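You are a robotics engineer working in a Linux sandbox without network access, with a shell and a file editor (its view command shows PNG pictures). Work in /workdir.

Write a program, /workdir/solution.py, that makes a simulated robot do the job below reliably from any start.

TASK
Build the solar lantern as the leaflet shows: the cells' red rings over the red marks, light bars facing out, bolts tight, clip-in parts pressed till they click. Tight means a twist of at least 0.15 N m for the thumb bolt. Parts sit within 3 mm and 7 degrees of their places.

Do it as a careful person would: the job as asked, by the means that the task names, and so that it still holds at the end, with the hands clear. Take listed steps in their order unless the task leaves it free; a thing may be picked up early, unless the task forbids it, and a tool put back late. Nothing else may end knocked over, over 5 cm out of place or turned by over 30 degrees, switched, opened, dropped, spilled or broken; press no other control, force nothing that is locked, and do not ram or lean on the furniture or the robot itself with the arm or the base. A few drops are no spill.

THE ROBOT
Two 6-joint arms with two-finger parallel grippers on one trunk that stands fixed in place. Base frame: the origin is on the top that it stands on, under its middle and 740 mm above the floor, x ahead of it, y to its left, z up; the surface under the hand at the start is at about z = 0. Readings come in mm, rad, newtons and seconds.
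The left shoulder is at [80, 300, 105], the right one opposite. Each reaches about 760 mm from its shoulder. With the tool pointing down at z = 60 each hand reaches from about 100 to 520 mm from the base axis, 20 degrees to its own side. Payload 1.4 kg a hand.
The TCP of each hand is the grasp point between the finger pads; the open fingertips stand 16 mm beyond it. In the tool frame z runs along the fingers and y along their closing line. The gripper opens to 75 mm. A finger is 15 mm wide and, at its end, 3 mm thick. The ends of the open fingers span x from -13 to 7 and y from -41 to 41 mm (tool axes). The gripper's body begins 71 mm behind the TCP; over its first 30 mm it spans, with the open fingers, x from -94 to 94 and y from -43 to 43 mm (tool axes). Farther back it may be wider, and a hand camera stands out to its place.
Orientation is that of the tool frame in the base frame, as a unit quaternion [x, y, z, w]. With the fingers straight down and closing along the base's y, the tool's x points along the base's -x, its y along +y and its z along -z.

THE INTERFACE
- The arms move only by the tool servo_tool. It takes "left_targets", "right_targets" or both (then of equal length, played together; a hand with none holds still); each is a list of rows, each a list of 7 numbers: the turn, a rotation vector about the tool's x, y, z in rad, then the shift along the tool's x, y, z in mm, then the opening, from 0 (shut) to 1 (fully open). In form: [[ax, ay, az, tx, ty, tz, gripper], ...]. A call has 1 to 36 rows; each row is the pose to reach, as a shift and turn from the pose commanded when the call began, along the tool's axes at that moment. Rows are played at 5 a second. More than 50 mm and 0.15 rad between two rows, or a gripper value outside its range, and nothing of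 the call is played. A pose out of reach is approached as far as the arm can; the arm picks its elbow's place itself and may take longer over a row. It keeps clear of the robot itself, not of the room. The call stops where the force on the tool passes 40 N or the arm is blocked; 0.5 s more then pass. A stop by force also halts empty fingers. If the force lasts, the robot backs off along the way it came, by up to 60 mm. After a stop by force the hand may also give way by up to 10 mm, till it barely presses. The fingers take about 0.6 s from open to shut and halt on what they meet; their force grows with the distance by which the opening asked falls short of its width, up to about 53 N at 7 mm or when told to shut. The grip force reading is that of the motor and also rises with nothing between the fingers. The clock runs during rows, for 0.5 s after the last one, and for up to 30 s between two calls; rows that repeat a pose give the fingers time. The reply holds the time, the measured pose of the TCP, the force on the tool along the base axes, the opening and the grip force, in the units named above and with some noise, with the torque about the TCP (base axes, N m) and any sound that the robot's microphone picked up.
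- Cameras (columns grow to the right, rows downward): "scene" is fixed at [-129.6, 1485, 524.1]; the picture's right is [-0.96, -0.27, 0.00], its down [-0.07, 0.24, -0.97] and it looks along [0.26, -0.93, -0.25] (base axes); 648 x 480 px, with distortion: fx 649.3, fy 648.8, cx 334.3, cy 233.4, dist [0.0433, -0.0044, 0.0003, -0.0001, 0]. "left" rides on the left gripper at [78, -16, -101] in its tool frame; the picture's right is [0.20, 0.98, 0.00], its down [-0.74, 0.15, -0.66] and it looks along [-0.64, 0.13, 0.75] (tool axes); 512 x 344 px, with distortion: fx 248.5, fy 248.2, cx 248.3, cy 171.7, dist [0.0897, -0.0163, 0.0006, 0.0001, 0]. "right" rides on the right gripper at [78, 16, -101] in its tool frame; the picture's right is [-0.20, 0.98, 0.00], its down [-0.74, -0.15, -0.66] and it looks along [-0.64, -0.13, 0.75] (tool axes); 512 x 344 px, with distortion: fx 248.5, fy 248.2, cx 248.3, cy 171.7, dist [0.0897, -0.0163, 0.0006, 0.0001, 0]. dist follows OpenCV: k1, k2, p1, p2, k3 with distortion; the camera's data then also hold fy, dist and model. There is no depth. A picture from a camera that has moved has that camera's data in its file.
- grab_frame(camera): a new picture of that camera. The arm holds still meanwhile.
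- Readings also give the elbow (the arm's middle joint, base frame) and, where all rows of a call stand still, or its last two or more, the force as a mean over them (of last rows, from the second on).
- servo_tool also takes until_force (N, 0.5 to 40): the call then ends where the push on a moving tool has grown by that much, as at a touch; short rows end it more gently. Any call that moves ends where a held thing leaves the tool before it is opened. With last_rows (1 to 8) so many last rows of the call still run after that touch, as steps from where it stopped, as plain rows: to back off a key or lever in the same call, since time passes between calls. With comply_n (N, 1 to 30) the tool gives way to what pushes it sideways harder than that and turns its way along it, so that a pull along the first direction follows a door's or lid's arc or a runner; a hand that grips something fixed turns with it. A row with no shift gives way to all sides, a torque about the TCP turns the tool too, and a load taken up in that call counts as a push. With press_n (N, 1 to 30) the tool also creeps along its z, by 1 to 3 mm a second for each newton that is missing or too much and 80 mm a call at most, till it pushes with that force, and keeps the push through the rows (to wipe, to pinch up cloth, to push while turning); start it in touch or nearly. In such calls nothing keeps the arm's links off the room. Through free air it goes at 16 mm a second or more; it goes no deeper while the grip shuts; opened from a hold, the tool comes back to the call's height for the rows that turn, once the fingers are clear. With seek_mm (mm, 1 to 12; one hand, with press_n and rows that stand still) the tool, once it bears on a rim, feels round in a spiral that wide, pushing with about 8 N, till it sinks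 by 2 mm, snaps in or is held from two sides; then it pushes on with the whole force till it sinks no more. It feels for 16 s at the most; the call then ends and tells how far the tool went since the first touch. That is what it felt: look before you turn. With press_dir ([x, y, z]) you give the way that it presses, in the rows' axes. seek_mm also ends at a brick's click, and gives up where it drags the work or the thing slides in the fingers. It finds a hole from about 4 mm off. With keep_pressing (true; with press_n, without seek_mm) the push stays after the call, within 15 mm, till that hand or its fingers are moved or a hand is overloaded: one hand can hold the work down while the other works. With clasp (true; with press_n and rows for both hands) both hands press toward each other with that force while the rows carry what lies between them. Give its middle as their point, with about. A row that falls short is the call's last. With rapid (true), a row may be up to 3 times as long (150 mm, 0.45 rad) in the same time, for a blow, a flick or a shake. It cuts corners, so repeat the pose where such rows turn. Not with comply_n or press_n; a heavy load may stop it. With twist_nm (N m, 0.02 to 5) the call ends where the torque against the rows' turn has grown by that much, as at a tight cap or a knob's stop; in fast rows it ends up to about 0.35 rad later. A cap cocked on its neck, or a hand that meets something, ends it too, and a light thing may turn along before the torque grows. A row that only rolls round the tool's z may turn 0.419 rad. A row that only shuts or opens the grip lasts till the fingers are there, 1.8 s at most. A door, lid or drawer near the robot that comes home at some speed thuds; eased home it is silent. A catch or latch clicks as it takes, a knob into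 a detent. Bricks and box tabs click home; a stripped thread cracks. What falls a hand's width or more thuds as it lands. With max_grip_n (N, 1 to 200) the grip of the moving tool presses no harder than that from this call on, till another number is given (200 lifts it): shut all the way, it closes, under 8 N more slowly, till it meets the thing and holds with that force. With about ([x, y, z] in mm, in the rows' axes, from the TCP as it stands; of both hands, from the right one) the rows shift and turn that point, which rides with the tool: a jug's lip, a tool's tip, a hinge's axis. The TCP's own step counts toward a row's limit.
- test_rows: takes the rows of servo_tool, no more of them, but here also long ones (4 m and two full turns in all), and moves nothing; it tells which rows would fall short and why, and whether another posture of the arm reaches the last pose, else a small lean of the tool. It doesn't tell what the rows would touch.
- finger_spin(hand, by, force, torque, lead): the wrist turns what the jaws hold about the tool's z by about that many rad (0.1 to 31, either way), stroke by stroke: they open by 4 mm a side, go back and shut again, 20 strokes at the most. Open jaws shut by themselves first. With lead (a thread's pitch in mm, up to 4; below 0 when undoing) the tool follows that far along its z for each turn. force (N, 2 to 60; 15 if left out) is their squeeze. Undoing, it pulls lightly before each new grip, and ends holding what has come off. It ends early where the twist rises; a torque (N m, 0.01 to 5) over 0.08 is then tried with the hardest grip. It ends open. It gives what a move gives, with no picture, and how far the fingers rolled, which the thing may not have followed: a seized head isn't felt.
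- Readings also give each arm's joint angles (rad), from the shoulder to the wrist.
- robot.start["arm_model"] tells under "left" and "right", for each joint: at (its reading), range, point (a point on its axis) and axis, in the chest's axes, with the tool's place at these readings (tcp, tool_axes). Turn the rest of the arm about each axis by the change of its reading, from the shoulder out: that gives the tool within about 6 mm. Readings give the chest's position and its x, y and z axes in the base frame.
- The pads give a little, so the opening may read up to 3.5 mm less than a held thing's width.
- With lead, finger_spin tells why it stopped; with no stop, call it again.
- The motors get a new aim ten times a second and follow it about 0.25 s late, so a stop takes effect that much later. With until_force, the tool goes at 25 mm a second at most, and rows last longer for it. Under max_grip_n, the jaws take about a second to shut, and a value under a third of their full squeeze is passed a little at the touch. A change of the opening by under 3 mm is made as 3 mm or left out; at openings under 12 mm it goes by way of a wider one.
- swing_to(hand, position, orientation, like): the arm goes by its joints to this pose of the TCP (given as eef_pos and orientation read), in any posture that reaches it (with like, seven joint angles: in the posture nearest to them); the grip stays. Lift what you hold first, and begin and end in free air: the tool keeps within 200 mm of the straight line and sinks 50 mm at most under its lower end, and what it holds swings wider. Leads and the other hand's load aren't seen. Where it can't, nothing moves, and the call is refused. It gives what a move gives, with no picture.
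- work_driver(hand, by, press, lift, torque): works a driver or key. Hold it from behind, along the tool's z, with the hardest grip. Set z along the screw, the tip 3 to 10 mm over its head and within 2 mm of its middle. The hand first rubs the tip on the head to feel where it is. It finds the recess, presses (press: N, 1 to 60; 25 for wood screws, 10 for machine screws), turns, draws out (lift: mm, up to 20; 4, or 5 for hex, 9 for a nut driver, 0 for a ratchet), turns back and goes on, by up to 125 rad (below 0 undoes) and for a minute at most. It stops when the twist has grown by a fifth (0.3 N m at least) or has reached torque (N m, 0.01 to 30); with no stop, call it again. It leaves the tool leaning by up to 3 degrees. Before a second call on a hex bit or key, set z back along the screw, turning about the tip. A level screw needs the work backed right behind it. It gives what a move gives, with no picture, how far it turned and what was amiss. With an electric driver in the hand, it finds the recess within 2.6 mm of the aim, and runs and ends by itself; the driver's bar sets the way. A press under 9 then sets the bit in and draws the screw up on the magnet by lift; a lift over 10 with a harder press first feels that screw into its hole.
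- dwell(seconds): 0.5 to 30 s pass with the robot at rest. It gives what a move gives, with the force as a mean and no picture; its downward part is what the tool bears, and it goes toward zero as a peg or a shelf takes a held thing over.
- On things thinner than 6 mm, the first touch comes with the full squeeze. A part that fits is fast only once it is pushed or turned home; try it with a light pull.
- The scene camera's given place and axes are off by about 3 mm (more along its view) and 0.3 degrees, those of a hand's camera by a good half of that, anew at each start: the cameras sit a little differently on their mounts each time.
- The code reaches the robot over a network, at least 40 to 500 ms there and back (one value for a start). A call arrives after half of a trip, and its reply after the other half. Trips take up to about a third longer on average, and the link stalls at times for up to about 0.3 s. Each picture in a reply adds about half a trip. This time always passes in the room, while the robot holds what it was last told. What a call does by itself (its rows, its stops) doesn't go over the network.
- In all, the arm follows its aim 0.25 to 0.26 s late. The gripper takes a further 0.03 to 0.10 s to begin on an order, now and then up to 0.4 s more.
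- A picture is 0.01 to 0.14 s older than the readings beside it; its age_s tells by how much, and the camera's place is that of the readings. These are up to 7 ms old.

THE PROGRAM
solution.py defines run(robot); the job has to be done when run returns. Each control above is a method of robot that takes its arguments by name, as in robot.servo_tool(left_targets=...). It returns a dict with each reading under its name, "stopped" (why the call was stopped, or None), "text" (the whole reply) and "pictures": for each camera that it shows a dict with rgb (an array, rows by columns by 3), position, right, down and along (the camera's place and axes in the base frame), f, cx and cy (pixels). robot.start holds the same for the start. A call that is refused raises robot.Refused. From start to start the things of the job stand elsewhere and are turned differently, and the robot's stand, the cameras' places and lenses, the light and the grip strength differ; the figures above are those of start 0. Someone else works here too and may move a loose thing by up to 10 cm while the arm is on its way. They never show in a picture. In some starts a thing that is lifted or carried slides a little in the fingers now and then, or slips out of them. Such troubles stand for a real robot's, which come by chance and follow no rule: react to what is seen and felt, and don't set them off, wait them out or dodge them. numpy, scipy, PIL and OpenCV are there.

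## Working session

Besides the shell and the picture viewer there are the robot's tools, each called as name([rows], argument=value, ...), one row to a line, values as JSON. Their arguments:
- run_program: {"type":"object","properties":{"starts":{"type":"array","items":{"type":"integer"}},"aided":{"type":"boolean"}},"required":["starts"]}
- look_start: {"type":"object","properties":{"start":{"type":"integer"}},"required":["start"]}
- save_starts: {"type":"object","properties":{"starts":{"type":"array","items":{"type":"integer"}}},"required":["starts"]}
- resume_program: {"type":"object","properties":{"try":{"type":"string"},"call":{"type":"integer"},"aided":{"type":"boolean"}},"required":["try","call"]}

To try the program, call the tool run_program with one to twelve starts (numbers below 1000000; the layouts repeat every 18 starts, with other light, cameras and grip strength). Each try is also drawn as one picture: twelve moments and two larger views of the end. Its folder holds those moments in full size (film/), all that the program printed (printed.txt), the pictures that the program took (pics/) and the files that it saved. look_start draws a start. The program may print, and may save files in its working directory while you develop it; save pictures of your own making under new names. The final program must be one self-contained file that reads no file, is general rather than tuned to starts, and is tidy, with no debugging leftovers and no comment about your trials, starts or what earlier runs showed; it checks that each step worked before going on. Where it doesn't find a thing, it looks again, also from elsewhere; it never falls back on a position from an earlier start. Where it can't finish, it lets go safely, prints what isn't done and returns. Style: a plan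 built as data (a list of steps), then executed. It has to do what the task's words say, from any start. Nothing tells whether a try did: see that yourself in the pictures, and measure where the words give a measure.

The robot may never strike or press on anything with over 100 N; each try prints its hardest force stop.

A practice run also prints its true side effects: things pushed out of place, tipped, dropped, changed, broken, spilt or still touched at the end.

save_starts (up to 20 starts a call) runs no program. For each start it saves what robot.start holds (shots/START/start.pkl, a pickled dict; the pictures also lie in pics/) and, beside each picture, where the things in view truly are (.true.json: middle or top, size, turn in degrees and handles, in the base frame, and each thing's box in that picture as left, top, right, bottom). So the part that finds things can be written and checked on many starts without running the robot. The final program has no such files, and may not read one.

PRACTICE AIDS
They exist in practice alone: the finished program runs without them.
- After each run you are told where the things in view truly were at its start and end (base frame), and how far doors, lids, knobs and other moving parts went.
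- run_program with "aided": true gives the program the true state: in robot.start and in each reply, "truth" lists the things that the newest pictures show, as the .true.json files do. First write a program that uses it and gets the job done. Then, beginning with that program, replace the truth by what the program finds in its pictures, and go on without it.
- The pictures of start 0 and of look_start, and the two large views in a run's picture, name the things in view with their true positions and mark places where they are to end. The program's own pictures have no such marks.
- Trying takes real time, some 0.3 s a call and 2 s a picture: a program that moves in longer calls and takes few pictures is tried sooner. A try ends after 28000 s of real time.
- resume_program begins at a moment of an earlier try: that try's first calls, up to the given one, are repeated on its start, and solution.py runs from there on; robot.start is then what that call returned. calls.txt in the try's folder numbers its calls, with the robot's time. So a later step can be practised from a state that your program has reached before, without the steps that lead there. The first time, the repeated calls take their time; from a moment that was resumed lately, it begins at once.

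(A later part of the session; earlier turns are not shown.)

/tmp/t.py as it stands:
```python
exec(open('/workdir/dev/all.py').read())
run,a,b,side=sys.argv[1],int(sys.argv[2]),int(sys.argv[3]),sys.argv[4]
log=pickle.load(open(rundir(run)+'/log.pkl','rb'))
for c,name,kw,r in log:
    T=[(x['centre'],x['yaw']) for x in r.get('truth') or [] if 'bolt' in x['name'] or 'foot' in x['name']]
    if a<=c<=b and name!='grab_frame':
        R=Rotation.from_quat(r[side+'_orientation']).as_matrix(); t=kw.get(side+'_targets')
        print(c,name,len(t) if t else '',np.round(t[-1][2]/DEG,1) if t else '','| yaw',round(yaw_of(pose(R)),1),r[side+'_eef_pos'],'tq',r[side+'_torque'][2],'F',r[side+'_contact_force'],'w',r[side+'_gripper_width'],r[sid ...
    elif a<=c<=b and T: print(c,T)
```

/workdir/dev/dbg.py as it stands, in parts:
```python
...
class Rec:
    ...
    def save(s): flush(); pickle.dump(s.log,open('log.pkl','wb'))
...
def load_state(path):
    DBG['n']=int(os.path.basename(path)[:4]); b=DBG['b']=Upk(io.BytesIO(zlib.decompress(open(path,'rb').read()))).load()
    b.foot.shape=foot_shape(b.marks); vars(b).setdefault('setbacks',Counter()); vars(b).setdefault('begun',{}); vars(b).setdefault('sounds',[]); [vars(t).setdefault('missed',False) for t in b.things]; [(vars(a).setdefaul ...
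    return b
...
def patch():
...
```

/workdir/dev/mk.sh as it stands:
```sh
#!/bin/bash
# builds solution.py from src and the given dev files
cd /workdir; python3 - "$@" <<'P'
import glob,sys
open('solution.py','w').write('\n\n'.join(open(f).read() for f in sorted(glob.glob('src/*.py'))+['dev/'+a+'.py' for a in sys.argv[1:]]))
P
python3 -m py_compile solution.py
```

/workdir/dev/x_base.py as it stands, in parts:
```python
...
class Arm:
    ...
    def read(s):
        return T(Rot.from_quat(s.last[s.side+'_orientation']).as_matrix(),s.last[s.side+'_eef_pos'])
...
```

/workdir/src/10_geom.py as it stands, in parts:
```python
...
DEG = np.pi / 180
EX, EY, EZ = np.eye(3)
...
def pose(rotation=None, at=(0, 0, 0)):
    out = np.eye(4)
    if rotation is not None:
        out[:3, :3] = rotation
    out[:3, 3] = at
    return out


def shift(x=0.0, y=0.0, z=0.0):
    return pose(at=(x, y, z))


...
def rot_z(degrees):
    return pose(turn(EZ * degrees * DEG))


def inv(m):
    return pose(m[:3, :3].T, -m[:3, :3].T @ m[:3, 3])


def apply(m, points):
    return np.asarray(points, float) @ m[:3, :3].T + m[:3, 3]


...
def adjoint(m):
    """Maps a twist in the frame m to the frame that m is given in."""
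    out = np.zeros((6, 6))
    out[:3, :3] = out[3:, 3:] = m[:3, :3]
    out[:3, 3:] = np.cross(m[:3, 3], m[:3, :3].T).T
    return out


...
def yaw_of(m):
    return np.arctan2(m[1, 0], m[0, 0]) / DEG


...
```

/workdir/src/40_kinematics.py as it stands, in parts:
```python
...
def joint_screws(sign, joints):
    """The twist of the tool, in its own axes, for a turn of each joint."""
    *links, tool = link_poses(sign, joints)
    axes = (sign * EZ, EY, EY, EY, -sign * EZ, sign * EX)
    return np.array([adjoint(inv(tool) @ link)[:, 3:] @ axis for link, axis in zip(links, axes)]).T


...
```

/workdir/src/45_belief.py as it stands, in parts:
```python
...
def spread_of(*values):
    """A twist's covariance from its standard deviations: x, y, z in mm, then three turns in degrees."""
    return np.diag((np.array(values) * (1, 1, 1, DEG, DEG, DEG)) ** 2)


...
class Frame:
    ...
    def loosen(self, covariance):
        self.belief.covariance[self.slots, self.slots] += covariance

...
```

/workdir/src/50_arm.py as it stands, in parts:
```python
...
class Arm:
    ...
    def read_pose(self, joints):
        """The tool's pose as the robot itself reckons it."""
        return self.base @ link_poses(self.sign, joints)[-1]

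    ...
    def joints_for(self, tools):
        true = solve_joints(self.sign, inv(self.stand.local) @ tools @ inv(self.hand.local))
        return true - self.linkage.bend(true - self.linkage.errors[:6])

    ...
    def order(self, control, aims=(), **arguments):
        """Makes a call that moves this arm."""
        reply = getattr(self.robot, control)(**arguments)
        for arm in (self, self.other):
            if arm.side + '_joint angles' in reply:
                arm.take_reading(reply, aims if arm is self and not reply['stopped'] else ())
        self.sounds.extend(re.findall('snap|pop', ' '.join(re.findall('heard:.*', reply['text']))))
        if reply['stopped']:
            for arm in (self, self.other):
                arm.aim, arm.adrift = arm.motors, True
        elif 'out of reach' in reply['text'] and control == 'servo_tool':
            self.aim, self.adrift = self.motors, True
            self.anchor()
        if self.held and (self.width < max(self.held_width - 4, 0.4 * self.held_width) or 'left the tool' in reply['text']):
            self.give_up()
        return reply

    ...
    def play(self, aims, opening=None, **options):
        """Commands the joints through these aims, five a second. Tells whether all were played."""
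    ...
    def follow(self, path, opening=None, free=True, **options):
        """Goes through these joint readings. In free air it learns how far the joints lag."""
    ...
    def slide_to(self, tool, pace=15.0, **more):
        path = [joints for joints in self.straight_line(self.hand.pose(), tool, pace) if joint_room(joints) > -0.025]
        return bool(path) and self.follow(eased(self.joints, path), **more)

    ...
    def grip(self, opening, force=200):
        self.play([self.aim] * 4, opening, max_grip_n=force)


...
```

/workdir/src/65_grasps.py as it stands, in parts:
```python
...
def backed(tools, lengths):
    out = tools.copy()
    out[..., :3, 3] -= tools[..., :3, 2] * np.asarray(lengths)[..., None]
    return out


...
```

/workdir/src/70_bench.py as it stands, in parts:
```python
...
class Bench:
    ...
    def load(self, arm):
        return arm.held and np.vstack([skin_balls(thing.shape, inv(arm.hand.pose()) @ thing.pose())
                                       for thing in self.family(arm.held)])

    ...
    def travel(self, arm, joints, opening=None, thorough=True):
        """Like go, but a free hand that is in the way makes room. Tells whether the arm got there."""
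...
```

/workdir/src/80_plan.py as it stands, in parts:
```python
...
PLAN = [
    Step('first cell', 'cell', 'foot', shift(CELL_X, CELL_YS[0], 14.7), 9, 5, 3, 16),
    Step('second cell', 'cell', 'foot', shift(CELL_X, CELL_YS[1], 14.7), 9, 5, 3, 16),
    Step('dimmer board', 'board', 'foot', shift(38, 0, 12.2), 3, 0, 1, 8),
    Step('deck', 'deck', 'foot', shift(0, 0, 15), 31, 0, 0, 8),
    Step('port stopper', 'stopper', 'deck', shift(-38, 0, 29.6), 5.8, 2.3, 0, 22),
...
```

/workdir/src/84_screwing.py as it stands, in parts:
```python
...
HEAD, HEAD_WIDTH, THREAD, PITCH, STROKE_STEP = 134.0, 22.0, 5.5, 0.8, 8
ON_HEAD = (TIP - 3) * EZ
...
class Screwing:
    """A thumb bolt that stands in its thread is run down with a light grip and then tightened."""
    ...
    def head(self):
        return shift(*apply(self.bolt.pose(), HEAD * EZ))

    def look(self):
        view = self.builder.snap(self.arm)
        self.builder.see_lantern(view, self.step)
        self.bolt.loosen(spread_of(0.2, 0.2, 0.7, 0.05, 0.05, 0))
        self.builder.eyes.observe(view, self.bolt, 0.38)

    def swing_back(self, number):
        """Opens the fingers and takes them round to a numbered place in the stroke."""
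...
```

```bash
cd /workdir; python3 /tmp/t.py 37:62 805 935 right | cut -c1-190 | awk 'NR%1==0' | sed 's/servo_tool/s/' | head -135; grep -n "foot" src/35_parts.py
```

```text
805 s 24 -160.9 | yaw -41.1 [216.1, -73.0, 154.2] tq 0.02 F [1.8, 1.9, 1.5] w 30.8 0.1 None [([259.0, -117.0, 10.0], -40.0)]
806 [([259.0, -117.0, 10.0], -40.0)]
807 s 2 0.6 | yaw -41.1 [214.4, -72.6, 154.3] tq 0.08 F [0.3, -0.9, -0.6] w 30.8 0.0 None [([259.0, -117.0, 10.0], -40.0)]
808 s 4 0.0 | yaw -41.2 [214.7, -72.8, 154.3] tq -0.05 F [0.6, 1.0, 0.5] w 20.9 15.0 None [([259.0, -117.0, 10.0], -40.0)]
809 s 24 160.4 | yaw -52.9 [216.1, -72.9, 153.8] tq -0.03 F [-0.4, 0.1, 1.2] w 20.7 14.4 STOP [([259.0, -117.0, 10.0], -40.0)]
810 s 4 0.0 | yaw -52.8 [216.2, -72.8, 153.8] tq 0.0 F [0.1, -1.1, 0.1] w 30.6 0.1 None [([259.0, -117.0, 10.0], -40.0)]
811 swing_to   | yaw -52.7 [216.0, -72.7, 153.8] tq -0.01 F [-0.2, -0.2, -0.5] w 30.6 0.0 None [([259.0, -117.0, 10.0], -40.0)]
812 s 9 45.2 | yaw -97.5 [218.0, -73.9, 154.3] tq 0.02 F [-0.8, -0.4, -1.0] w 30.6 0.1 None [([259.0, -117.0, 10.0], -40.0)]
813 [([259.0, -117.0, 10.0], -40.0)]
814 s 2 -0.7 | yaw -97.3 [219.1, -74.9, 156.0] tq -0.02 F [-0.3, -0.4, -0.8] w 30.6 0.1 None [([259.0, -117.0, 10.0], -40.0)]
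815 s 4 0.0 | yaw -97.4 [217.8, -74.7, 155.8] tq -0.08 F [-1.4, -2.0, -0.3] w 20.5 40.5 None [([259.0, -117.0, 10.0], -41.0)]
816 s 6 2.5 | yaw -98.5 [218.2, -74.2, 155.8] tq 0.12 F [-0.2, 0.6, -0.4] w 20.5 40.8 None [([259.0, -117.0, 10.0], -41.0)]
817 s 6 1.0 | yaw -99.4 [218.1, -74.3, 155.6] tq 0.13 F [0.2, 1.7, 1.6] w 20.5 40.4 None [([259.0, -117.0, 10.0], -41.0)]
818 s 6 1.1 | yaw -100.6 [218.1, -74.5, 155.5] tq 0.13 F [-1.1, -1.0, 2.8] w 20.5 40.4 None [([259.0, -117.0, 10.0], -41.0)]
819 s 6 1.2 | yaw -101.8 [217.9, -74.3, 155.3] tq 0.11 F [0.2, -0.6, 4.6] w 20.2 38.8 None [([259.0, -117.0, 10.0], -41.0)]
820 s 6 1.3 | yaw -103.1 [217.9, -74.5, 155.3] tq 0.06 F [-0.9, -0.3, 6.9] w 20.2 38.6 None [([259.0, -117.0, 10.0], -41.0)]
821 s 6 1.1 | yaw -104.9 [217.9, -74.6, 155.1] tq 0.03 F [-0.3, 0.4, 8.7] w 20.2 39.3 None [([259.0, -117.0, 10.0], -41.0)]
822 s 6 1.8 | yaw -106.4 [217.8, -74.7, 154.9] tq 0.09 F [-1.3, 1.0, 9.6] w 20.2 37.9 None [([259.0, -117.0, 10.0], -41.0)]
823 s 6 1.6 | yaw -107.9 [218.1, -75.1, 154.6] tq 0.1 F [-0.5, 1.0, 9.7] w 20.2 38.2 None [([259.0, -117.0, 10.0], -41.0)]
824 s 2 -1.1 | yaw -107.7 [218.1, -75.1, 155.1] tq 0.03 F [0.7, 0.8, 3.4] w 20.2 38.1 None [([259.0, -117.0, 10.0], -41.0)]
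825 s 4 0.0 | yaw -107.7 [217.7, -74.8, 155.0] tq 0.04 F [0.1, -1.1, 0.4] w 31.2 0.0 None [([259.0, -117.0, 10.0], -41.0)]
826 s 11 -67.1 | yaw -41.2 [217.1, -73.2, 155.2] tq -0.06 F [0.7, 1.5, 0.8] w 31.2 0.0 None [([259.0, -117.0, 10.0], -41.0)]
827 [([259.0, -117.0, 10.0], -41.0)]
828 s 4 0.0 | yaw -40.7 [216.4, -72.5, 155.7] tq -0.02 F [1.0, 1.6, 0.9] w 20.9 14.6 None [([259.0, -117.0, 10.0], -41.0)]
829 s 24 160.9 | yaw -53.9 [217.3, -72.9, 155.0] tq -0.04 F [0.3, 0.4, 0.4] w 20.7 13.6 STOP [([259.0, -117.0, 10.0], -41.0)]
830 s 4 0.0 | yaw -53.9 [217.2, -72.8, 155.0] tq -0.02 F [-0.2, 0.3, 0.6] w 30.6 0.0 None [([259.0, -117.0, 10.0], -41.0)]
831 swing_to   | yaw -53.9 [217.2, -72.8, 155.0] tq 0.02 F [-0.7, -0.7, 0.2] w 30.6 0.0 None [([259.0, -117.0, 10.0], -41.0)]
832 s 7 44.0 | yaw -97.5 [217.5, -76.4, 155.2] tq 0.06 F [-1.4, -2.2, -0.3] w 30.6 0.1 None [([259.0, -117.0, 10.0], -41.0)]
833 [([259.0, -117.0, 10.0], -41.0)]
834 s 2 -0.6 | yaw -97.5 [220.0, -76.5, 155.7] tq -0.01 F [-1.5, -1.5, -0.9] w 30.6 0.1 None [([259.0, -117.0, 10.0], -41.0)]
835 s 4 0.0 | yaw -97.6 [218.7, -75.7, 156.3] tq 0.02 F [-2.8, -1.1, 0.2] w 20.7 40.8 None [([260.0, -116.0, 10.0], -41.0)]
836 s 6 2.7 | yaw -98.6 [218.6, -75.9, 156.2] tq 0.17 F [-0.5, 1.5, 0.2] w 20.7 40.8 None [([260.0, -116.0, 10.0], -41.0)]
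837 s 6 1.0 | yaw -99.5 [218.4, -76.0, 156.1] tq 0.1 F [-0.4, 1.0, 1.0] w 20.5 40.1 None [([260.0, -116.0, 10.0], -41.0)]
838 s 6 0.9 | yaw -100.9 [218.2, -75.8, 155.9] tq 0.11 F [0.6, -0.5, 3.4] w 20.5 40.0 None [([260.0, -116.0, 10.0], -41.0)]
839 s 6 1.4 | yaw -102.0 [218.0, -76.0, 155.5] tq 0.08 F [-1.4, 0.0, 5.7] w 20.5 39.5 None [([260.0, -116.0, 10.0], -41.0)]
840 s 6 1.1 | yaw -103.5 [217.8, -76.0, 155.3] tq 0.1 F [-0.8, -0.1, 7.3] w 20.2 38.9 None [([260.0, -116.0, 10.0], -41.0)]
841 s 6 1.4 | yaw -104.7 [217.9, -76.0, 155.1] tq 0.07 F [-2.3, 0.2, 7.9] w 20.2 38.9 None [([260.0, -116.0, 10.0], -41.0)]
842 s 6 1.3 | yaw -106.2 [217.8, -75.9, 155.1] tq 0.11 F [-0.6, 1.0, 8.5] w 20.2 38.8 None [([260.0, -116.0, 10.0], -41.0)]
843 s 6 1.4 | yaw -107.2 [217.6, -75.9, 154.8] tq 0.15 F [-0.7, 0.3, 7.7] w 20.2 38.5 None [([260.0, -116.0, 10.0], -41.0)]
844 s 2 -1.5 | yaw -107.2 [217.9, -75.8, 155.5] tq 0.0 F [0.1, 1.2, 0.8] w 20.2 38.9 None [([260.0, -116.0, 10.0], -41.0)]
845 s 4 0.0 | yaw -107.2 [217.9, -75.7, 155.4] tq -0.01 F [-0.8, -0.7, -0.5] w 31.2 0.0 None [([260.0, -116.0, 10.0], -41.0)]
846 s 11 -66.5 | yaw -40.9 [216.8, -73.7, 156.7] tq -0.04 F [0.8, -0.5, -0.4] w 31.2 0.1 None [([260.0, -116.0, 10.0], -41.0)]
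847 [([260.0, -116.0, 10.0], -41.0)]
848 s 2 0.7 | yaw -41.2 [215.9, -72.3, 155.7] tq 0.07 F [-0.5, -1.3, -0.8] w 31.2 0.0 None [([260.0, -116.0, 10.0], -41.0)]
849 s 4 0.0 | yaw -41.2 [216.5, -71.3, 154.9] tq -0.02 F [0.2, 0.3, 1.1] w 20.9 9.9 None [([260.0, -116.0, 10.0], -41.0)]
850 s 24 160.3 | yaw 159.1 [214.9, -76.3, 152.4] tq 0.09 F [1.3, 1.3, 2.2] w 20.9 8.6 None [([260.0, -116.0, 10.0], -41.0)]
851 s 4 0.0 | yaw 158.3 [215.2, -77.9, 152.5] tq 0.05 F [0.5, 2.4, 1.6] w 30.8 0.1 None [([260.0, -116.0, 10.0], -41.0)]
852 s 17 -104.9 | yaw -97.4 [216.9, -73.4, 154.9] tq -0.03 F [1.9, 3.1, 1.9] w 30.8 0.0 None [([260.0, -116.0, 10.0], -41.0)]
853 [([260.0, -116.0, 10.0], -41.0)]
854 s 2 0.5 | yaw -96.9 [218.0, -75.8, 155.2] tq -0.06 F [0.8, 2.1, 1.0] w 30.8 0.1 None [([260.0, -116.0, 10.0], -41.0)]
855 s 4 0.0 | yaw -97.1 [218.0, -76.1, 155.1] tq -0.03 F [0.0, 0.4, 0.1] w 20.7 40.3 None [([259.0, -116.0, 10.0], -41.0)]
856 s 6 2.5 | yaw -98.1 [218.3, -76.1, 155.0] tq 0.19 F [0.5, 1.4, 2.2] w 20.7 40.8 None [([259.0, -116.0, 10.0], -41.0)]
857 s 6 1.0 | yaw -99.1 [218.2, -76.1, 154.9] tq 0.17 F [-0.8, -0.3, 0.7] w 20.7 40.7 None [([259.0, -116.0, 10.0], -41.0)]
858 s 6 1.0 | yaw -99.8 [218.2, -76.0, 154.7] tq 0.18 F [-1.3, -0.7, 1.0] w 20.7 40.4 None [([259.0, -116.0, 10.0], -41.0)]
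859 s 6 0.8 | yaw -100.6 [218.2, -76.0, 154.3] tq 0.16 F [-1.0, 0.1, 5.5] w 20.7 40.2 None [([259.0, -116.0, 10.0], -41.0)]
860 s 6 0.8 | yaw -101.6 [218.0, -75.8, 154.1] tq 0.14 F [-2.3, -0.1, 5.7] w 20.5 40.1 None [([259.0, -116.0, 10.0], -41.0)]
861 s 6 1.0 | yaw -102.8 [217.9, -75.7, 153.9] tq 0.12 F [-0.6, -1.7, 8.5] w 20.5 39.8 None [([259.0, -116.0, 10.0], -41.0)]
862 s 6 1.2 | yaw -104.1 [217.8, -75.9, 153.8] tq 0.1 F [-1.5, -1.6, 8.4] w 20.5 39.3 None [([259.0, -116.0, 10.0], -41.0)]
863 s 6 1.3 | yaw -105.4 [217.7, -75.8, 153.8] tq 0.1 F [-2.5, -1.3, 6.7] w 20.2 38.4 None [([259.0, -116.0, 10.0], -41.0)]
864 s 2 -1.3 | yaw -105.3 [217.7, -75.6, 154.2] tq 0.0 F [-0.7, -0.9, 0.9] w 20.2 38.8 None [([259.0, -116.0, 10.0], -41.0)]
865 s 4 0.0 | yaw -105.3 [217.6, -75.5, 154.2] tq -0.01 F [-0.4, -1.1, -0.4] w 31.2 0.0 None [([259.0, -116.0, 10.0], -41.0)]
866 s 11 -64.6 | yaw -41.2 [218.4, -72.9, 156.0] tq -0.03 F [2.4, 1.3, 1.1] w 31.2 0.0 None [([259.0, -116.0, 10.0], -41.0)]
867 [([259.0, -116.0, 10.0], -41.0)]
868 s 2 0.5 | yaw -41.2 [215.9, -73.3, 155.1] tq 0.04 F [2.2, 2.6, 1.6] w 31.2 0.1 None [([259.0, -116.0, 10.0], -41.0)]
869 s 4 0.0 | yaw -41.1 [216.5, -71.8, 155.6] tq 0.01 F [0.8, 0.9, 1.4] w 20.9 10.1 None [([259.0, -116.0, 10.0], -41.0)]
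870 s 24 160.3 | yaw 159.0 [214.8, -76.2, 152.3] tq 0.06 F [0.7, 2.3, 3.1] w 20.9 8.5 None [([259.0, -116.0, 10.0], -41.0)]
871 s 4 0.0 | yaw 158.7 [214.5, -77.3, 152.3] tq 0.02 F [0.9, 1.1, 1.6] w 30.8 0.1 None [([259.0, -116.0, 10.0], -41.0)]
872 s 23 -160.9 | yaw -41.0 [215.6, -72.4, 156.3] tq -0.01 F [0.5, 0.0, 0.0] w 30.8 0.0 None [([259.0, -116.0, 10.0], -41.0)]
873 [([259.0, -116.0, 10.0], -41.0)]
874 s 2 0.8 | yaw -41.2 [218.7, -73.3, 155.5] tq 0.05 F [-0.6, -2.4, -1.2] w 30.8 0.0 None [([259.0, -116.0, 10.0], -41.0)]
875 s 4 0.0 | yaw -41.1 [219.0, -73.2, 155.7] tq -0.01 F [-0.9, -0.6, 0.4] w 20.9 11.6 None [([259.0, -116.0, 10.0], -41.0)]
876 s 24 160.1 | yaw 158.9 [214.8, -76.2, 152.5] tq 0.07 F [0.7, 1.8, 2.6] w 20.7 10.4 None [([259.0, -116.0, 10.0], -41.0)]
877 s 4 0.0 | yaw 158.5 [215.4, -77.2, 152.3] tq 0.03 F [1.7, 1.2, 3.2] w 30.8 0.1 None [([259.0, -116.0, 10.0], -41.0)]
878 s 24 -160.8 | yaw -41.0 [216.6, -71.4, 154.5] tq -0.03 F [0.0, 0.3, -0.1] w 30.8 0.1 None [([259.0, -116.0, 10.0], -41.0)]
879 [([259.0, -116.0, 10.0], -41.0)]
880 s 2 0.7 | yaw -41.2 [217.7, -73.2, 156.6] tq -0.03 F [-1.1, -1.3, -1.7] w 30.8 0.1 None [([259.0, -116.0, 10.0], -41.0)]
881 s 4 0.0 | yaw -41.2 [218.4, -72.7, 156.9] tq 0.03 F [0.0, 0.5, 0.6] w 20.9 12.4 None [([259.0, -116.0, 10.0], -41.0)]
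882 s 24 160.1 | yaw -149.0 [217.1, -75.2, 152.3] tq -0.08 F [-1.6, 0.8, 0.0] w 20.9 12.0 STOP [([259.0, -116.0, 10.0], -41.0)]
883 s 4 0.0 | yaw -148.6 [217.0, -75.2, 152.4] tq -0.03 F [-0.2, -1.0, 0.2] w 30.8 0.1 None [([259.0, -116.0, 10.0], -41.0)]
884 swing_to   | yaw -148.7 [217.0, -75.2, 152.4] tq 0.0 F [1.2, -0.6, 0.7] w 30.8 0.1 None [([259.0, -116.0, 10.0], -41.0)]
885 s 10 -51.5 | yaw -97.5 [218.6, -74.1, 154.8] tq -0.02 F [1.0, 1.3, 1.5] w 30.8 0.1 None [([259.0, -116.0, 10.0], -41.0)]
886 [([259.0, -116.0, 10.0], -41.0)]
887 s 2 0.5 | yaw -97.6 [217.4, -74.9, 156.1] tq -0.01 F [0.7, 2.4, 0.9] w 30.8 0.1 None [([259.0, -116.0, 10.0], -41.0)]
888 s 4 0.0 | yaw -97.3 [217.7, -75.7, 156.1] tq 0.03 F [-0.2, 0.3, 0.2] w 20.7 39.9 None [([259.0, -116.0, 10.0], -41.0)]
889 s 6 2.6 | yaw -98.2 [218.0, -75.9, 156.0] tq 0.24 F [0.1, 0.8, 0.4] w 20.7 40.4 None [([259.0, -116.0, 10.0], -41.0)]
890 s 6 0.9 | yaw -99.1 [218.0, -76.1, 155.9] tq 0.21 F [-0.4, -0.3, 1.4] w 20.7 40.2 None [([259.0, -116.0, 10.0], -41.0)]
891 s 6 0.9 | yaw -99.8 [217.9, -76.1, 155.7] tq 0.17 F [0.8, 0.6, 3.8] w 20.7 40.1 None [([259.0, -116.0, 10.0], -41.0)]
892 s 6 0.8 | yaw -100.7 [217.7, -76.2, 155.6] tq 0.15 F [0.5, 1.2, 6.4] w 20.7 40.5 None [([259.0, -116.0, 10.0], -41.0)]
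893 s 6 0.9 | yaw -101.8 [217.5, -76.0, 155.3] tq 0.17 F [-1.0, 0.7, 8.1] w 20.7 40.7 None [([259.0, -116.0, 10.0], -41.0)]
894 s 6 0.9 | yaw -103.0 [217.3, -76.0, 155.1] tq 0.13 F [-1.0, -0.5, 8.1] w 20.5 40.5 None [([259.0, -116.0, 10.0], -41.0)]
895 s 6 1.1 | yaw -104.4 [217.4, -76.3, 154.9] tq 0.14 F [-1.5, 1.1, 9.0] w 20.5 39.9 None [([259.0, -116.0, 10.0], -41.0)]
896 s 6 1.5 | yaw -105.4 [217.3, -76.2, 154.8] tq 0.12 F [-0.4, -1.1, 9.7] w 20.5 39.7 None [([259.0, -116.0, 10.0], -41.0)]
897 s 2 -1.5 | yaw -105.4 [217.5, -76.3, 155.3] tq 0.0 F [-1.3, -1.6, -1.1] w 20.5 39.5 None [([259.0, -116.0, 10.0], -41.0)]
898 s 4 0.0 | yaw -105.4 [217.5, -76.3, 155.3] tq -0.01 F [-1.7, -2.1, -1.1] w 31.5 0.1 None [([259.0, -116.0, 10.0], -41.0)]
899 s 11 -64.5 | yaw -41.0 [217.4, -71.5, 155.8] tq -0.01 F [0.9, 2.5, 1.6] w 31.5 0.1 None [([259.0, -116.0, 10.0], -41.0)]
900 [([259.0, -116.0, 10.0], -41.0)]
901 s 2 0.7 | yaw -41.2 [217.8, -71.8, 156.4] tq 0.01 F [0.6, 0.9, 0.9] w 31.5 0.1 None [([259.0, -116.0, 10.0], -41.0)]
902 s 4 0.0 | yaw -41.5 [217.5, -72.2, 156.2] tq -0.03 F [0.8, 1.4, 1.3] w 20.9 9.5 None [([259.0, -116.0, 10.0], -41.0)]
903 s 24 160.1 | yaw -57.9 [217.7, -72.3, 154.8] tq -0.08 F [-1.1, 0.7, 1.2] w 20.7 16.3 STOP [([259.0, -116.0, 10.0], -41.0)]
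904 s 4 0.0 | yaw -57.7 [217.6, -72.2, 154.8] tq -0.06 F [0.3, 0.0, -0.6] w 30.6 0.1 None [([259.0, -116.0, 10.0], -41.0)]
905 swing_to   | yaw -57.8 [217.6, -72.2, 154.8] tq 0.01 F [0.4, 0.8, -0.5] w 30.6 0.1 None [([259.0, -116.0, 10.0], -41.0)]
906 s 8 40.3 | yaw -97.6 [217.9, -75.5, 155.7] tq 0.07 F [-1.6, -3.6, -2.7] w 30.6 0.1 None [([259.0, -116.0, 10.0], -41.0)]
907 [([259.0, -116.0, 10.0], -41.0)]
908 s 2 -0.6 | yaw -97.5 [218.6, -75.6, 156.2] tq 0.03 F [-0.7, 0.0, -1.8] w 30.6 0.1 None [([259.0, -116.0, 10.0], -41.0)]
909 s 4 0.0 | yaw -97.6 [218.1, -75.4, 156.1] tq 0.01 F [-2.7, -3.0, -0.2] w 20.7 40.3 None [([259.0, -116.0, 10.0], -41.0)]
910 s 6 2.6 | yaw -98.5 [218.1, -75.7, 156.1] tq 0.23 F [-0.1, 1.8, 0.6] w 20.7 40.4 None [([259.0, -116.0, 10.0], -41.0)]
911 s 6 0.7 | yaw -99.1 [218.2, -75.9, 156.0] tq 0.19 F [0.2, 1.4, 2.2] w 20.7 39.9 None [([259.0, -116.0, 10.0], -41.0)]
912 s 6 0.7 | yaw -99.8 [217.9, -75.9, 155.8] tq 0.19 F [-0.8, -1.1, 2.1] w 20.7 40.2 None [([259.0, -116.0, 10.0], -41.0)]
913 s 6 0.8 | yaw -100.7 [217.7, -75.8, 155.6] tq 0.21 F [0.0, 0.9, 5.9] w 20.7 41.0 None [([259.0, -116.0, 10.0], -41.0)]
914 s 6 0.8 | yaw -101.5 [217.6, -75.8, 155.5] tq 0.16 F [-0.6, 1.0, 6.9] w 20.7 40.6 None [([259.0, -116.0, 10.0], -41.0)]
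915 s 6 0.8 | yaw -102.4 [217.5, -75.9, 155.3] tq 0.13 F [-0.2, 0.7, 9.9] w 20.7 40.9 None [([259.0, -116.0, 10.0], -41.0)]
916 s 6 0.9 | yaw -103.6 [217.7, -75.8, 155.0] tq 0.1 F [0.5, 0.0, 9.9] w 20.5 40.5 None [([259.0, -116.0, 10.0], -41.0)]
917 s 6 1.3 | yaw -105.0 [217.7, -75.9, 154.9] tq 0.14 F [-0.1, -1.2, 7.5] w 20.5 40.3 None [([259.0, -116.0, 10.0], -41.0)]
918 s 2 -1.2 | yaw -104.8 [217.0, -75.2, 155.5] tq -0.02 F [-1.0, -1.2, 1.0] w 20.5 39.6 None [([259.0, -116.0, 10.0], -41.0)]
919 s 4 0.0 | yaw -105.1 [216.9, -75.2, 155.5] tq 0.01 F [-1.2, -1.2, -0.1] w 30.6 0.0 None [([259.0, -116.0, 10.0], -41.0)]
920 s 11 -64.0 | yaw -41.5 [217.8, -71.6, 156.5] tq -0.03 F [1.4, 2.1, 1.7] w 30.6 0.1 None [([259.0, -116.0, 10.0], -41.0)]
921 [([259.0, -116.0, 10.0], -41.0)]
922 s 4 0.0 | yaw -41.1 [217.5, -72.4, 156.1] tq -0.09 F [1.3, 1.5, 0.8] w 20.9 12.6 None [([259.0, -116.0, 10.0], -41.0)]
923 s 24 160.7 | yaw -149.7 [216.2, -75.7, 153.2] tq -0.05 F [-0.4, -0.8, 0.0] w 20.7 11.4 STOP [([259.0, -116.0, 10.0], -41.0)]
924 s 4 0.0 | yaw -149.6 [216.1, -75.6, 153.2] tq -0.03 F [-1.3, -1.7, -1.0] w 30.8 0.0 None [([259.0, -116.0, 10.0], -41.0)]
925 swing_to   | yaw -149.7 [216.1, -75.5, 153.3] tq 0.01 F [0.8, 0.7, -0.4] w 30.8 0.0 None [([259.0, -116.0, 10.0], -41.0)]
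926 s 10 -52.6 | yaw -97.1 [216.4, -74.4, 155.1] tq -0.05 F [1.3, 1.3, 1.1] w 30.8 0.1 None [([259.0, -116.0, 10.0], -41.0)]
927 [([259.0, -116.0, 10.0], -41.0)]
928 s 2 0.7 | yaw -97.3 [218.4, -76.0, 155.9] tq -0.05 F [0.9, 1.7, 0.9] w 30.8 0.0 None [([259.0, -116.0, 10.0], -41.0)]
929 s 4 0.0 | yaw -97.3 [217.9, -76.0, 156.0] tq -0.01 F [-0.5, 1.0, 0.0] w 20.7 40.5 None [([259.0, -116.0, 10.0], -41.0)]
930 s 6 2.5 | yaw -97.7 [217.9, -76.1, 155.9] tq 0.21 F [0.3, 2.6, 2.9] w 20.7 40.5 None [([259.0, -116.0, 10.0], -41.0)]
931 s 6 0.5 | yaw -98.3 [217.9, -76.2, 155.7] tq 0.2 F [-0.8, 0.9, 2.4] w 20.7 40.7 None [([259.0, -116.0, 10.0], -41.0)]
932 s 2 -1.9 | yaw -98.2 [217.1, -75.9, 156.1] tq 0.07 F [-0.7, -0.4, 0.1] w 20.7 40.9 None [([259.0, -116.0, 10.0], -41.0)]
933 s 1 -0.2 | yaw -98.0 [216.8, -75.6, 156.1] tq 0.01 F [0.9, 0.2, 1.3] w 20.7 40.4 None [([259.0, -116.0, 10.0], -41.0)]
934 s 4 0.0 | yaw -98.0 [217.0, -75.8, 156.1] tq 0.01 F [1.2, 0.0, 1.3] w 33.7 0.1 None [([259.0, -116.0, 10.0], -41.0)]
935 s 4 -0.2 | yaw -98.1 [218.3, -78.2, 170.9] tq 0.0 F [-1.1, -1.4, -0.9] w 33.7 0.0 None [([259.0, -116.0, 10.0], -41.0)]
4:    """The foot, deck or roof. Its edges are bevelled, so that its outline lies a little inside its size."""
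8:def foot_shape(marks=()):
9:    """The foot; marks are the x and y of its red marks."""
60:    'foot': foot_shape(),
97:    'foot': Looks('black', (0, 0, 12), 6500, 1, [UPRIGHT]),
```

```bash
cd /workdir; ls runs/037_start66 runs/038_start66; cat > /tmp/t4.py <<'E'
exec(open('/workdir/dev/all.py').read())
for d in sorted(glob.glob('/workdir/runs/037_*')):
    log=pickle.load(open(d+'/log.pkl','rb')); out=[]
    for c,n,k,r in log:
        T=r.get('truth') or []
        f=[x for x in T if x['name'].endswith('foot')]
        if n=='grab_frame' and f:
            for x in T:
                if 'bolt' in x['name'] and 'thumb' in x['name'] and x['centre'][2]<80 and x['centre'][2]>70:
                    p=apply(inv(shift(*f[0]['centre'][:2])@rot_z(f[0]['yaw'])),x['centre'])
                    out.append((c,int(np.sign(p[0])),x['centre'][2],(x['yaw']-f[0]['yaw'])%360))
    print(d[-2:],out)
E
python3 /tmp/t4.py; sed -n 1,58p src/35_parts.py
```

```text
runs/037_start66:
calls.txt
dbg.txt
film
film.png
log.pkl
ov
pics
printed.txt
solution.py
st

runs/038_start66:
calls.txt
dbg.txt
film
film.png
log.pkl
ov
pics
printed.txt
solution.py
55 []
56 []
59 []
60 []
61 []
62 []
64 []
66 []
68 []
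71 [(6, 1, 74.0, 279.0), (6, 1, 74.0, 279.0), (8, 1, 74.0, 279.0), (8, 1, 74.0, 279.0), (10, 1, 74.0, 279.0), (10, 1, 74.0, 279.0), (12, 1, 74.0, 279.0), (12, 1, 74.0, 279.0), (18, 1, 74.0, 279.0), (18, 1, 74.0, 279.0), (21, 1, 74.0, 279.0), (21, 1, 74.0, 279.0), (23, 1, 74.0, 279.0), (23, 1, 74.0, 279.0), (25, 1, 74.0, 279.0), (25, 1, 74.0, 279.0), (29, 1, 74.0, 279.0), (29, 1, 74.0, 279.0), (44, 1, 74.0, 279.0), (51, 1, 74.0, 279.0), (101, 1, 74.0, 288.0), (101, 1, 74.0, 288.0), (109, 1, 74.0, 288.0), (109, 1, 74.0, 288.0), (184, 1, 74.0, 288.0), (219, 1, 74.0, 288.0), (225, 1, 74.0, 288.0), (229, 1, 74.0, 288.0), (236, 1, 74.0, 288.0), (238, 1, 74.0, 288.0), (244, 1, 74.0, 288.0), (247, 1, 74.0, 288.0), (253, 1, 74.0, 288.0), (256, 1, 74.0, 288.0), (264, 1, 74.0, 288.0), (272, 1, 74.0, 288.0), (786, -1, 79.0, 333.0), (792, -1, 79.0, 199.0), (797, -1, 79.0, 64.0), (803, -1, 79.0, 289.0), (809, -1, 78.0, 154.0), (815, -1, 78.0, 19.0), (820, -1, 78.0, 244.0), (826, -1, 77.0, 110.0), (831, -1, 77.0, 336.0), (853, -1, 77.0, 309.0), (956, -1, 77.0, 310.0), (965, -1, 77.0, 310.0), (996, -1, 77.0, 310.0), (996, 1, 77.0, 289.0), (1002, -1, 77.0, 310.0), (1002, 1, 77.0, 289.0)]
# ---------------------------------------------------------------- the kit

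def plate(paint, height, holes, *fittings):
    """The foot, deck or roof. Its edges are bevelled, so that its outline lies a little inside its size."""
    return Shape(Prism(paint, 139.4, 55.4, 0.55, height - 0.55, 12.1, holes=holes), *fittings, bevel=0.55)


def foot_shape(marks=()):
    """The foot; marks are the x and y of its red marks."""
    pockets = [Prism('black', 67.6, 19.1, 5.7, 20, x=CELL_X, y=y, light=0.75) for y in CELL_YS]
    pockets.append(Prism('black', 23.6, 41.6, 12.2, 20, x=38, light=0.85))
    return plate(
        'black', 15, pockets,
        *[rod('brass', 11, 14.4, 20, x=x, holes=[rod('dark', 6, 10, 25, x=x)]) for x in BOLT_XS],
        *[Prism('steel', 1, 8, 5.7, 15.2, x=CELL_X + end, y=y) for y in CELL_YS for end in (-33.5, 33.5)],
        *[Prism('red', 13.5, 16.3, 1, 5.9, x=x, y=y) for x, y in marks])


def deck_shape():
    holes = [Prism('grey', 5.8, 13.4, 13.5, 30, x=-38, light=0.4), rod('dark', 7.4, -1, 30, x=38)]
    holes += [rod('green', 5.8, -1, 30, x=x, light=0.25) for x in BOLT_XS]
    return plate(
        'green', 20.4, holes,
        rod('white', 42.3, 19.8, 24.7), Prism('brass', 9.7, 9.7, 24.7, 39),
        *[rod('green', 19, 19.8, 28.1, x=x, holes=[rod('green', 14.6, 10, 40, x=x, light=0.6)]) for x in BOLT_XS])


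def core_shape():
    slots = [Prism('alloy', 18.4, 5.6, 0, 38, y=11.9, frame=rot_z(side),
                   holes=[Prism('alloy', 15.1, 3.9, 2, 39, y=11.05, frame=rot_z(side), light=0.8),
                          Prism('alloy', 8.7, 6, 2, 39, y=15, frame=rot_z(side), light=0.8)])
             for side in range(0, 360, 90)]
    return Shape(Prism('alloy', 18.3, 18.3, 0, 38, holes=[Prism('dark', 10.3, 10.3, -1, 39, light=3)]), *slots)


def roof_shape():
    holes = [Prism('green', 67.4, 45.1, 14.4, 20, light=0.85)]
    holes += [rod('green', 7.7, -1, 20, x=x, light=0.25) for x in (-42, 42)]
    holes += [rod('green', 6, -1, 20, x=x, light=0.25) for x in BOLT_XS]
    return plate('green', 16, holes, *[Prism('copper', 6.5, 8.5, 13, 14.5, x=x) for x in (-22, 22)])


def handle_shape():
    flat = rot_x(90)
    gaps = [Prism('yellow', 71.6, 50.3, -20, 20, 2, y=5.15, frame=flat), Prism('yellow', 120, 30, -30, 0)]
    return Shape(Prism('yellow', 94.4, 59.8, -6.1, 6.1, 8.2, y=9.9, frame=flat, holes=gaps),
                 *[rod('yellow', 7, -7.6, 0, x=x) for x in (-42, 42)])


def tray_shape():
    holes = [Prism('dark', 67.8, 18.7, 7, 20, x=-52.3, y=y, light=3) for y in (-44.6, -8.4)]
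    holes += [rod('dark', 7.8, 3, 20, x=x, y=38.5, light=3) for x in (2.3, 86.3)]
    holes.append(Prism('dark', 6, 13.5, 3, 20, x=72.5, y=-31.8, light=3))
    return Shape(Prism('tray', 192.6, 128.5, 0, 12.6, 4, holes=holes),
                 Prism('tray', 14, 14, 12.6, 20.3, x=24, y=-32), Prism('tray', 40, 24, 12.6, 19.9, x=-52.3, y=38.4))


CELL_X, CELL_YS, MARK_OFFSET, BOLT_XS = -10.2, (-11.1, 11.1), 24.6, (-60, 60)
```

```bash
cd /workdir; cat > dev/x_tq.py <<'E'
RESUME='/workdir/runs/037_start66/st/0727.pkl'
def run(robot):
    R=Rec(robot); patch()
    try:
        b=load_state(RESUME)
        step=[s for s in PLAN if s.name=='tightening thumb bolt 1'][0]
        s=Screwing(b,step); arm=s.arm
        def truth(tag):
            r=R.grab_frame(camera='scene')
            print(tag,[(x['name'][-4:],x['centre'][2],x['yaw']) for x in r['truth'] if 'bolt' in x['name'] or 'foot' in x['name']])
        truth('before')
        middle=s.tools[len(s.tools)//2]
        b.travel(arm,arm.joints_for(backed(s.head()@middle,16)),HEAD_WIDTH+12); s.look(); arm.slide_to(s.head()@middle,5)
        for T in (0.15,0.2,0.25,0.3,0.35,0.45,0.6):
            pivot=adjoint(inv(b.foot.pose())@s.head()); b.foot.loosen(pivot@spread_of(1,1,0,0,0,5)@pivot.T)
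            s.swing_back(3)
            arm.grip(0,200)
            here=arm.hand.pose(); p=apply(here,ON_HEAD)
            give=arm.give(arm.joints,-18*EZ,ON_HEAD)
            arm.follow([arm.joints+give*k for k in (0.3,0.6,1,1)],free=False)
            r=R.log[-1][3]; print(T,'pressed',r[arm.side+'_mean force'],r[arm.side+'_torque'],'w',arm.width,r[arm.side+'_grip_force'])
            y0=yaw_of(arm.read_pose(arm.motors))
            down=-EZ@here[:3,:3]; rates=np.linalg.solve(joint_screws(arm.sign,arm.joints),np.r_[np.cross(ON_HEAD,down),down])
            arm.play([arm.aim+rates*k*0.8*DEG for k in range(1,31)],twist_nm=T)
            r=R.log[-1][3]; print('  turned',round(y0-yaw_of(arm.read_pose(arm.motors)),1),r[arm.side+'_contact_force'],r[arm.side+'_torque'][2],'w',arm.width,(r['stopped'] or '')[:60],re.findall('heard.*',r['text']))
            arm.grip(HEAD_WIDTH+9) if arm.adrift else arm.play([arm.joints]*3)
            truth('  ')
    except Exception: print(traceback.format_exc()[-900:])
    finally: R.save()
E
dev/mk.sh dbg x_tq
```

```text
(no output)
```

resume_program(try="037_start66", call=727, aided=true)

```text
start 66: the program ran to its end; ended at 1672 s after 65 calls; force stops 0; side effects: ln roof is still touched; ln bolt0 is still touched; picture: runs/039_start66/film.png
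truly, at the start (base frame, mm): lantern foot middle [146.0, -64.0, 10.0], turned -12.0 degrees; lantern deck middle [389.0, 233.0, 20.0], turned -93.0 degrees; lamp core middle [191.0, -210.0, 19.0], turned -125.0 degrees; light bar middle [341.0, -167.0, 29.0], turned -111.0 degrees; light bar middle [325.0, -206.0, 29.0], turned -111.0 degrees; light bar middle [310.0, -245.0, 29.0], turned -111.0 degrees; light bar middle [295.0, -285.0, 29.0], turned -111.0 degrees; lantern globe middle [223.0, 29.0, 37.0], turned 175.0 degrees; mirror disc middle [326.0, -69.0, 9.0], turned -158.0 degrees; lantern pillar middle [447.0, -134.0, 54.0], turned -88.0 degrees; lantern pillar middle [448.0, -182.0, 54.0], turned -88.0 degrees; lantern roof middle [499.0, 228.0, 8.0], turned -89.0 degrees; lantern cell middle [218.0, 294.0, 16.0], turned -91.0 degrees; lantern cell middle [254.0, 294.0, 16.0], turned 89.0 degrees; dimmer knob middle [311.0, -5.0, 8.0], turned -97.0 degrees; port stopper middle [402.0, 5.0, 6.0], turned -121.0 degrees
truly, at the end (base frame, mm): lantern foot middle [224.0, -117.0, 10.0], turned -19.0 degrees; lantern deck middle [224.0, -117.0, 35.0], turned -19.0 degrees; lamp core middle [224.0, -117.0, 59.0], turned 71.0 degrees; light bar middle [220.0, -127.0, 70.0], turned -19.0 degrees; light bar middle [227.0, -106.0, 70.0], turned 161.0 degrees; light bar middle [213.0, -113.0, 70.0], turned -109.0 degrees; lantern globe middle [224.0, -117.0, 72.0], turned 137.0 degrees; mirror disc middle [224.0, -116.0, 109.0], turned -122.0 degrees; lantern pillar middle [167.0, -97.0, 79.0], turned -34.0 degrees; lantern pillar middle [281.0, -137.0, 79.0], turned -172.0 degrees; lantern roof middle [224.0, -117.0, 125.0], turned -19.0 degrees; dimmer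 knob middle [260.0, -129.0, 44.0], turned 165.0 degrees; port stopper middle [188.0, -104.0, 37.0], turned 160.0 degrees; thumb bolt middle [168.0, -97.0, 77.0], turned -113.0 degrees; thumb bolt middle [281.0, -137.0, 82.0], turned -51.0 degrees; wide solar panel middle [301.0, 294.0, 22.0], turned -91.0 degrees
before [('foot', 10.0, -19.0), ('bolt', 77.0, -78.0), ('bolt', 82.0, -51.0)]
0.15 pressed [-1.12, 0.5, 20.59] [0.03, -0.09, 0.01] w 20.1 53.6
  turned 2.4 [-0.5, -0.7, -0.5] -0.03 w 20.1 stopped in row 7 (right hand): the torque grew by the amount []
   [('foot', 10.0, -19.0), ('bolt', 77.0, -78.0), ('bolt', 82.0, -51.0)]
0.2 pressed [-1.83, 1.12, 20.8] [-0.06, -0.01, -0.05] w 20.1 53.0
  turned 2.6 [0.4, -0.5, 1.4] 0.01 w 20.1 stopped in row 8 (right hand): the torque grew by the amount []
   [('foot', 10.0, -19.0), ('bolt', 77.0, -78.0), ('bolt', 82.0, -51.0)]
0.25 pressed [-2.2, 0.65, 19.84] [-0.05, -0.14, -0.04] w 20.1 53.0
  turned 4.3 [-0.2, -0.1, 0.7] 0.03 w 20.1 stopped in row 10 (right hand): the torque grew by the amoun []
   [('foot', 10.0, -19.0), ('bolt', 77.0, -78.0), ('bolt', 82.0, -51.0)]
0.3 pressed [-0.99, -0.66, 18.56] [-0.04, 0.0, -0.01] w 20.1 52.5
  turned 4.4 [-0.3, -0.4, 0.1] 0.04 w 20.1 stopped in row 9 (right hand): the torque grew by the amount []
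   [('foot', 10.0, -19.0), ('bolt', 77.0, -79.0), ('bolt', 82.0, -51.0)]
0.35 pressed [-2.48, 0.02, 19.92] [0.01, -0.11, -0.07] w 20.1 53.4
  turned 21.5 [-1.6, -2.7, 17.3] 0.32 w 20.1  []
   [('foot', 10.0, -19.0), ('bolt', 77.0, -96.0), ('bolt', 82.0, -51.0)]
0.45 pressed [-1.56, 1.28, 21.03] [-0.11, 0.01, 0.03] w 20.1 53.0
  turned 22.0 [-0.9, -0.4, 18.6] 0.25 w 20.1  []
   [('foot', 10.0, -19.0), ('bolt', 77.0, -104.0), ('bolt', 82.0, -51.0)]
0.6 pressed [-1.78, 0.87, 20.79] [-0.09, -0.05, 0.08] w 20.1 52.4
  turned 22.1 [0.4, 0.3, 18.8] 0.27 w 20.5  []
   [('foot', 10.0, -19.0), ('bolt', 77.0, -113.0), ('bolt', 82.0, -51.0)]
```

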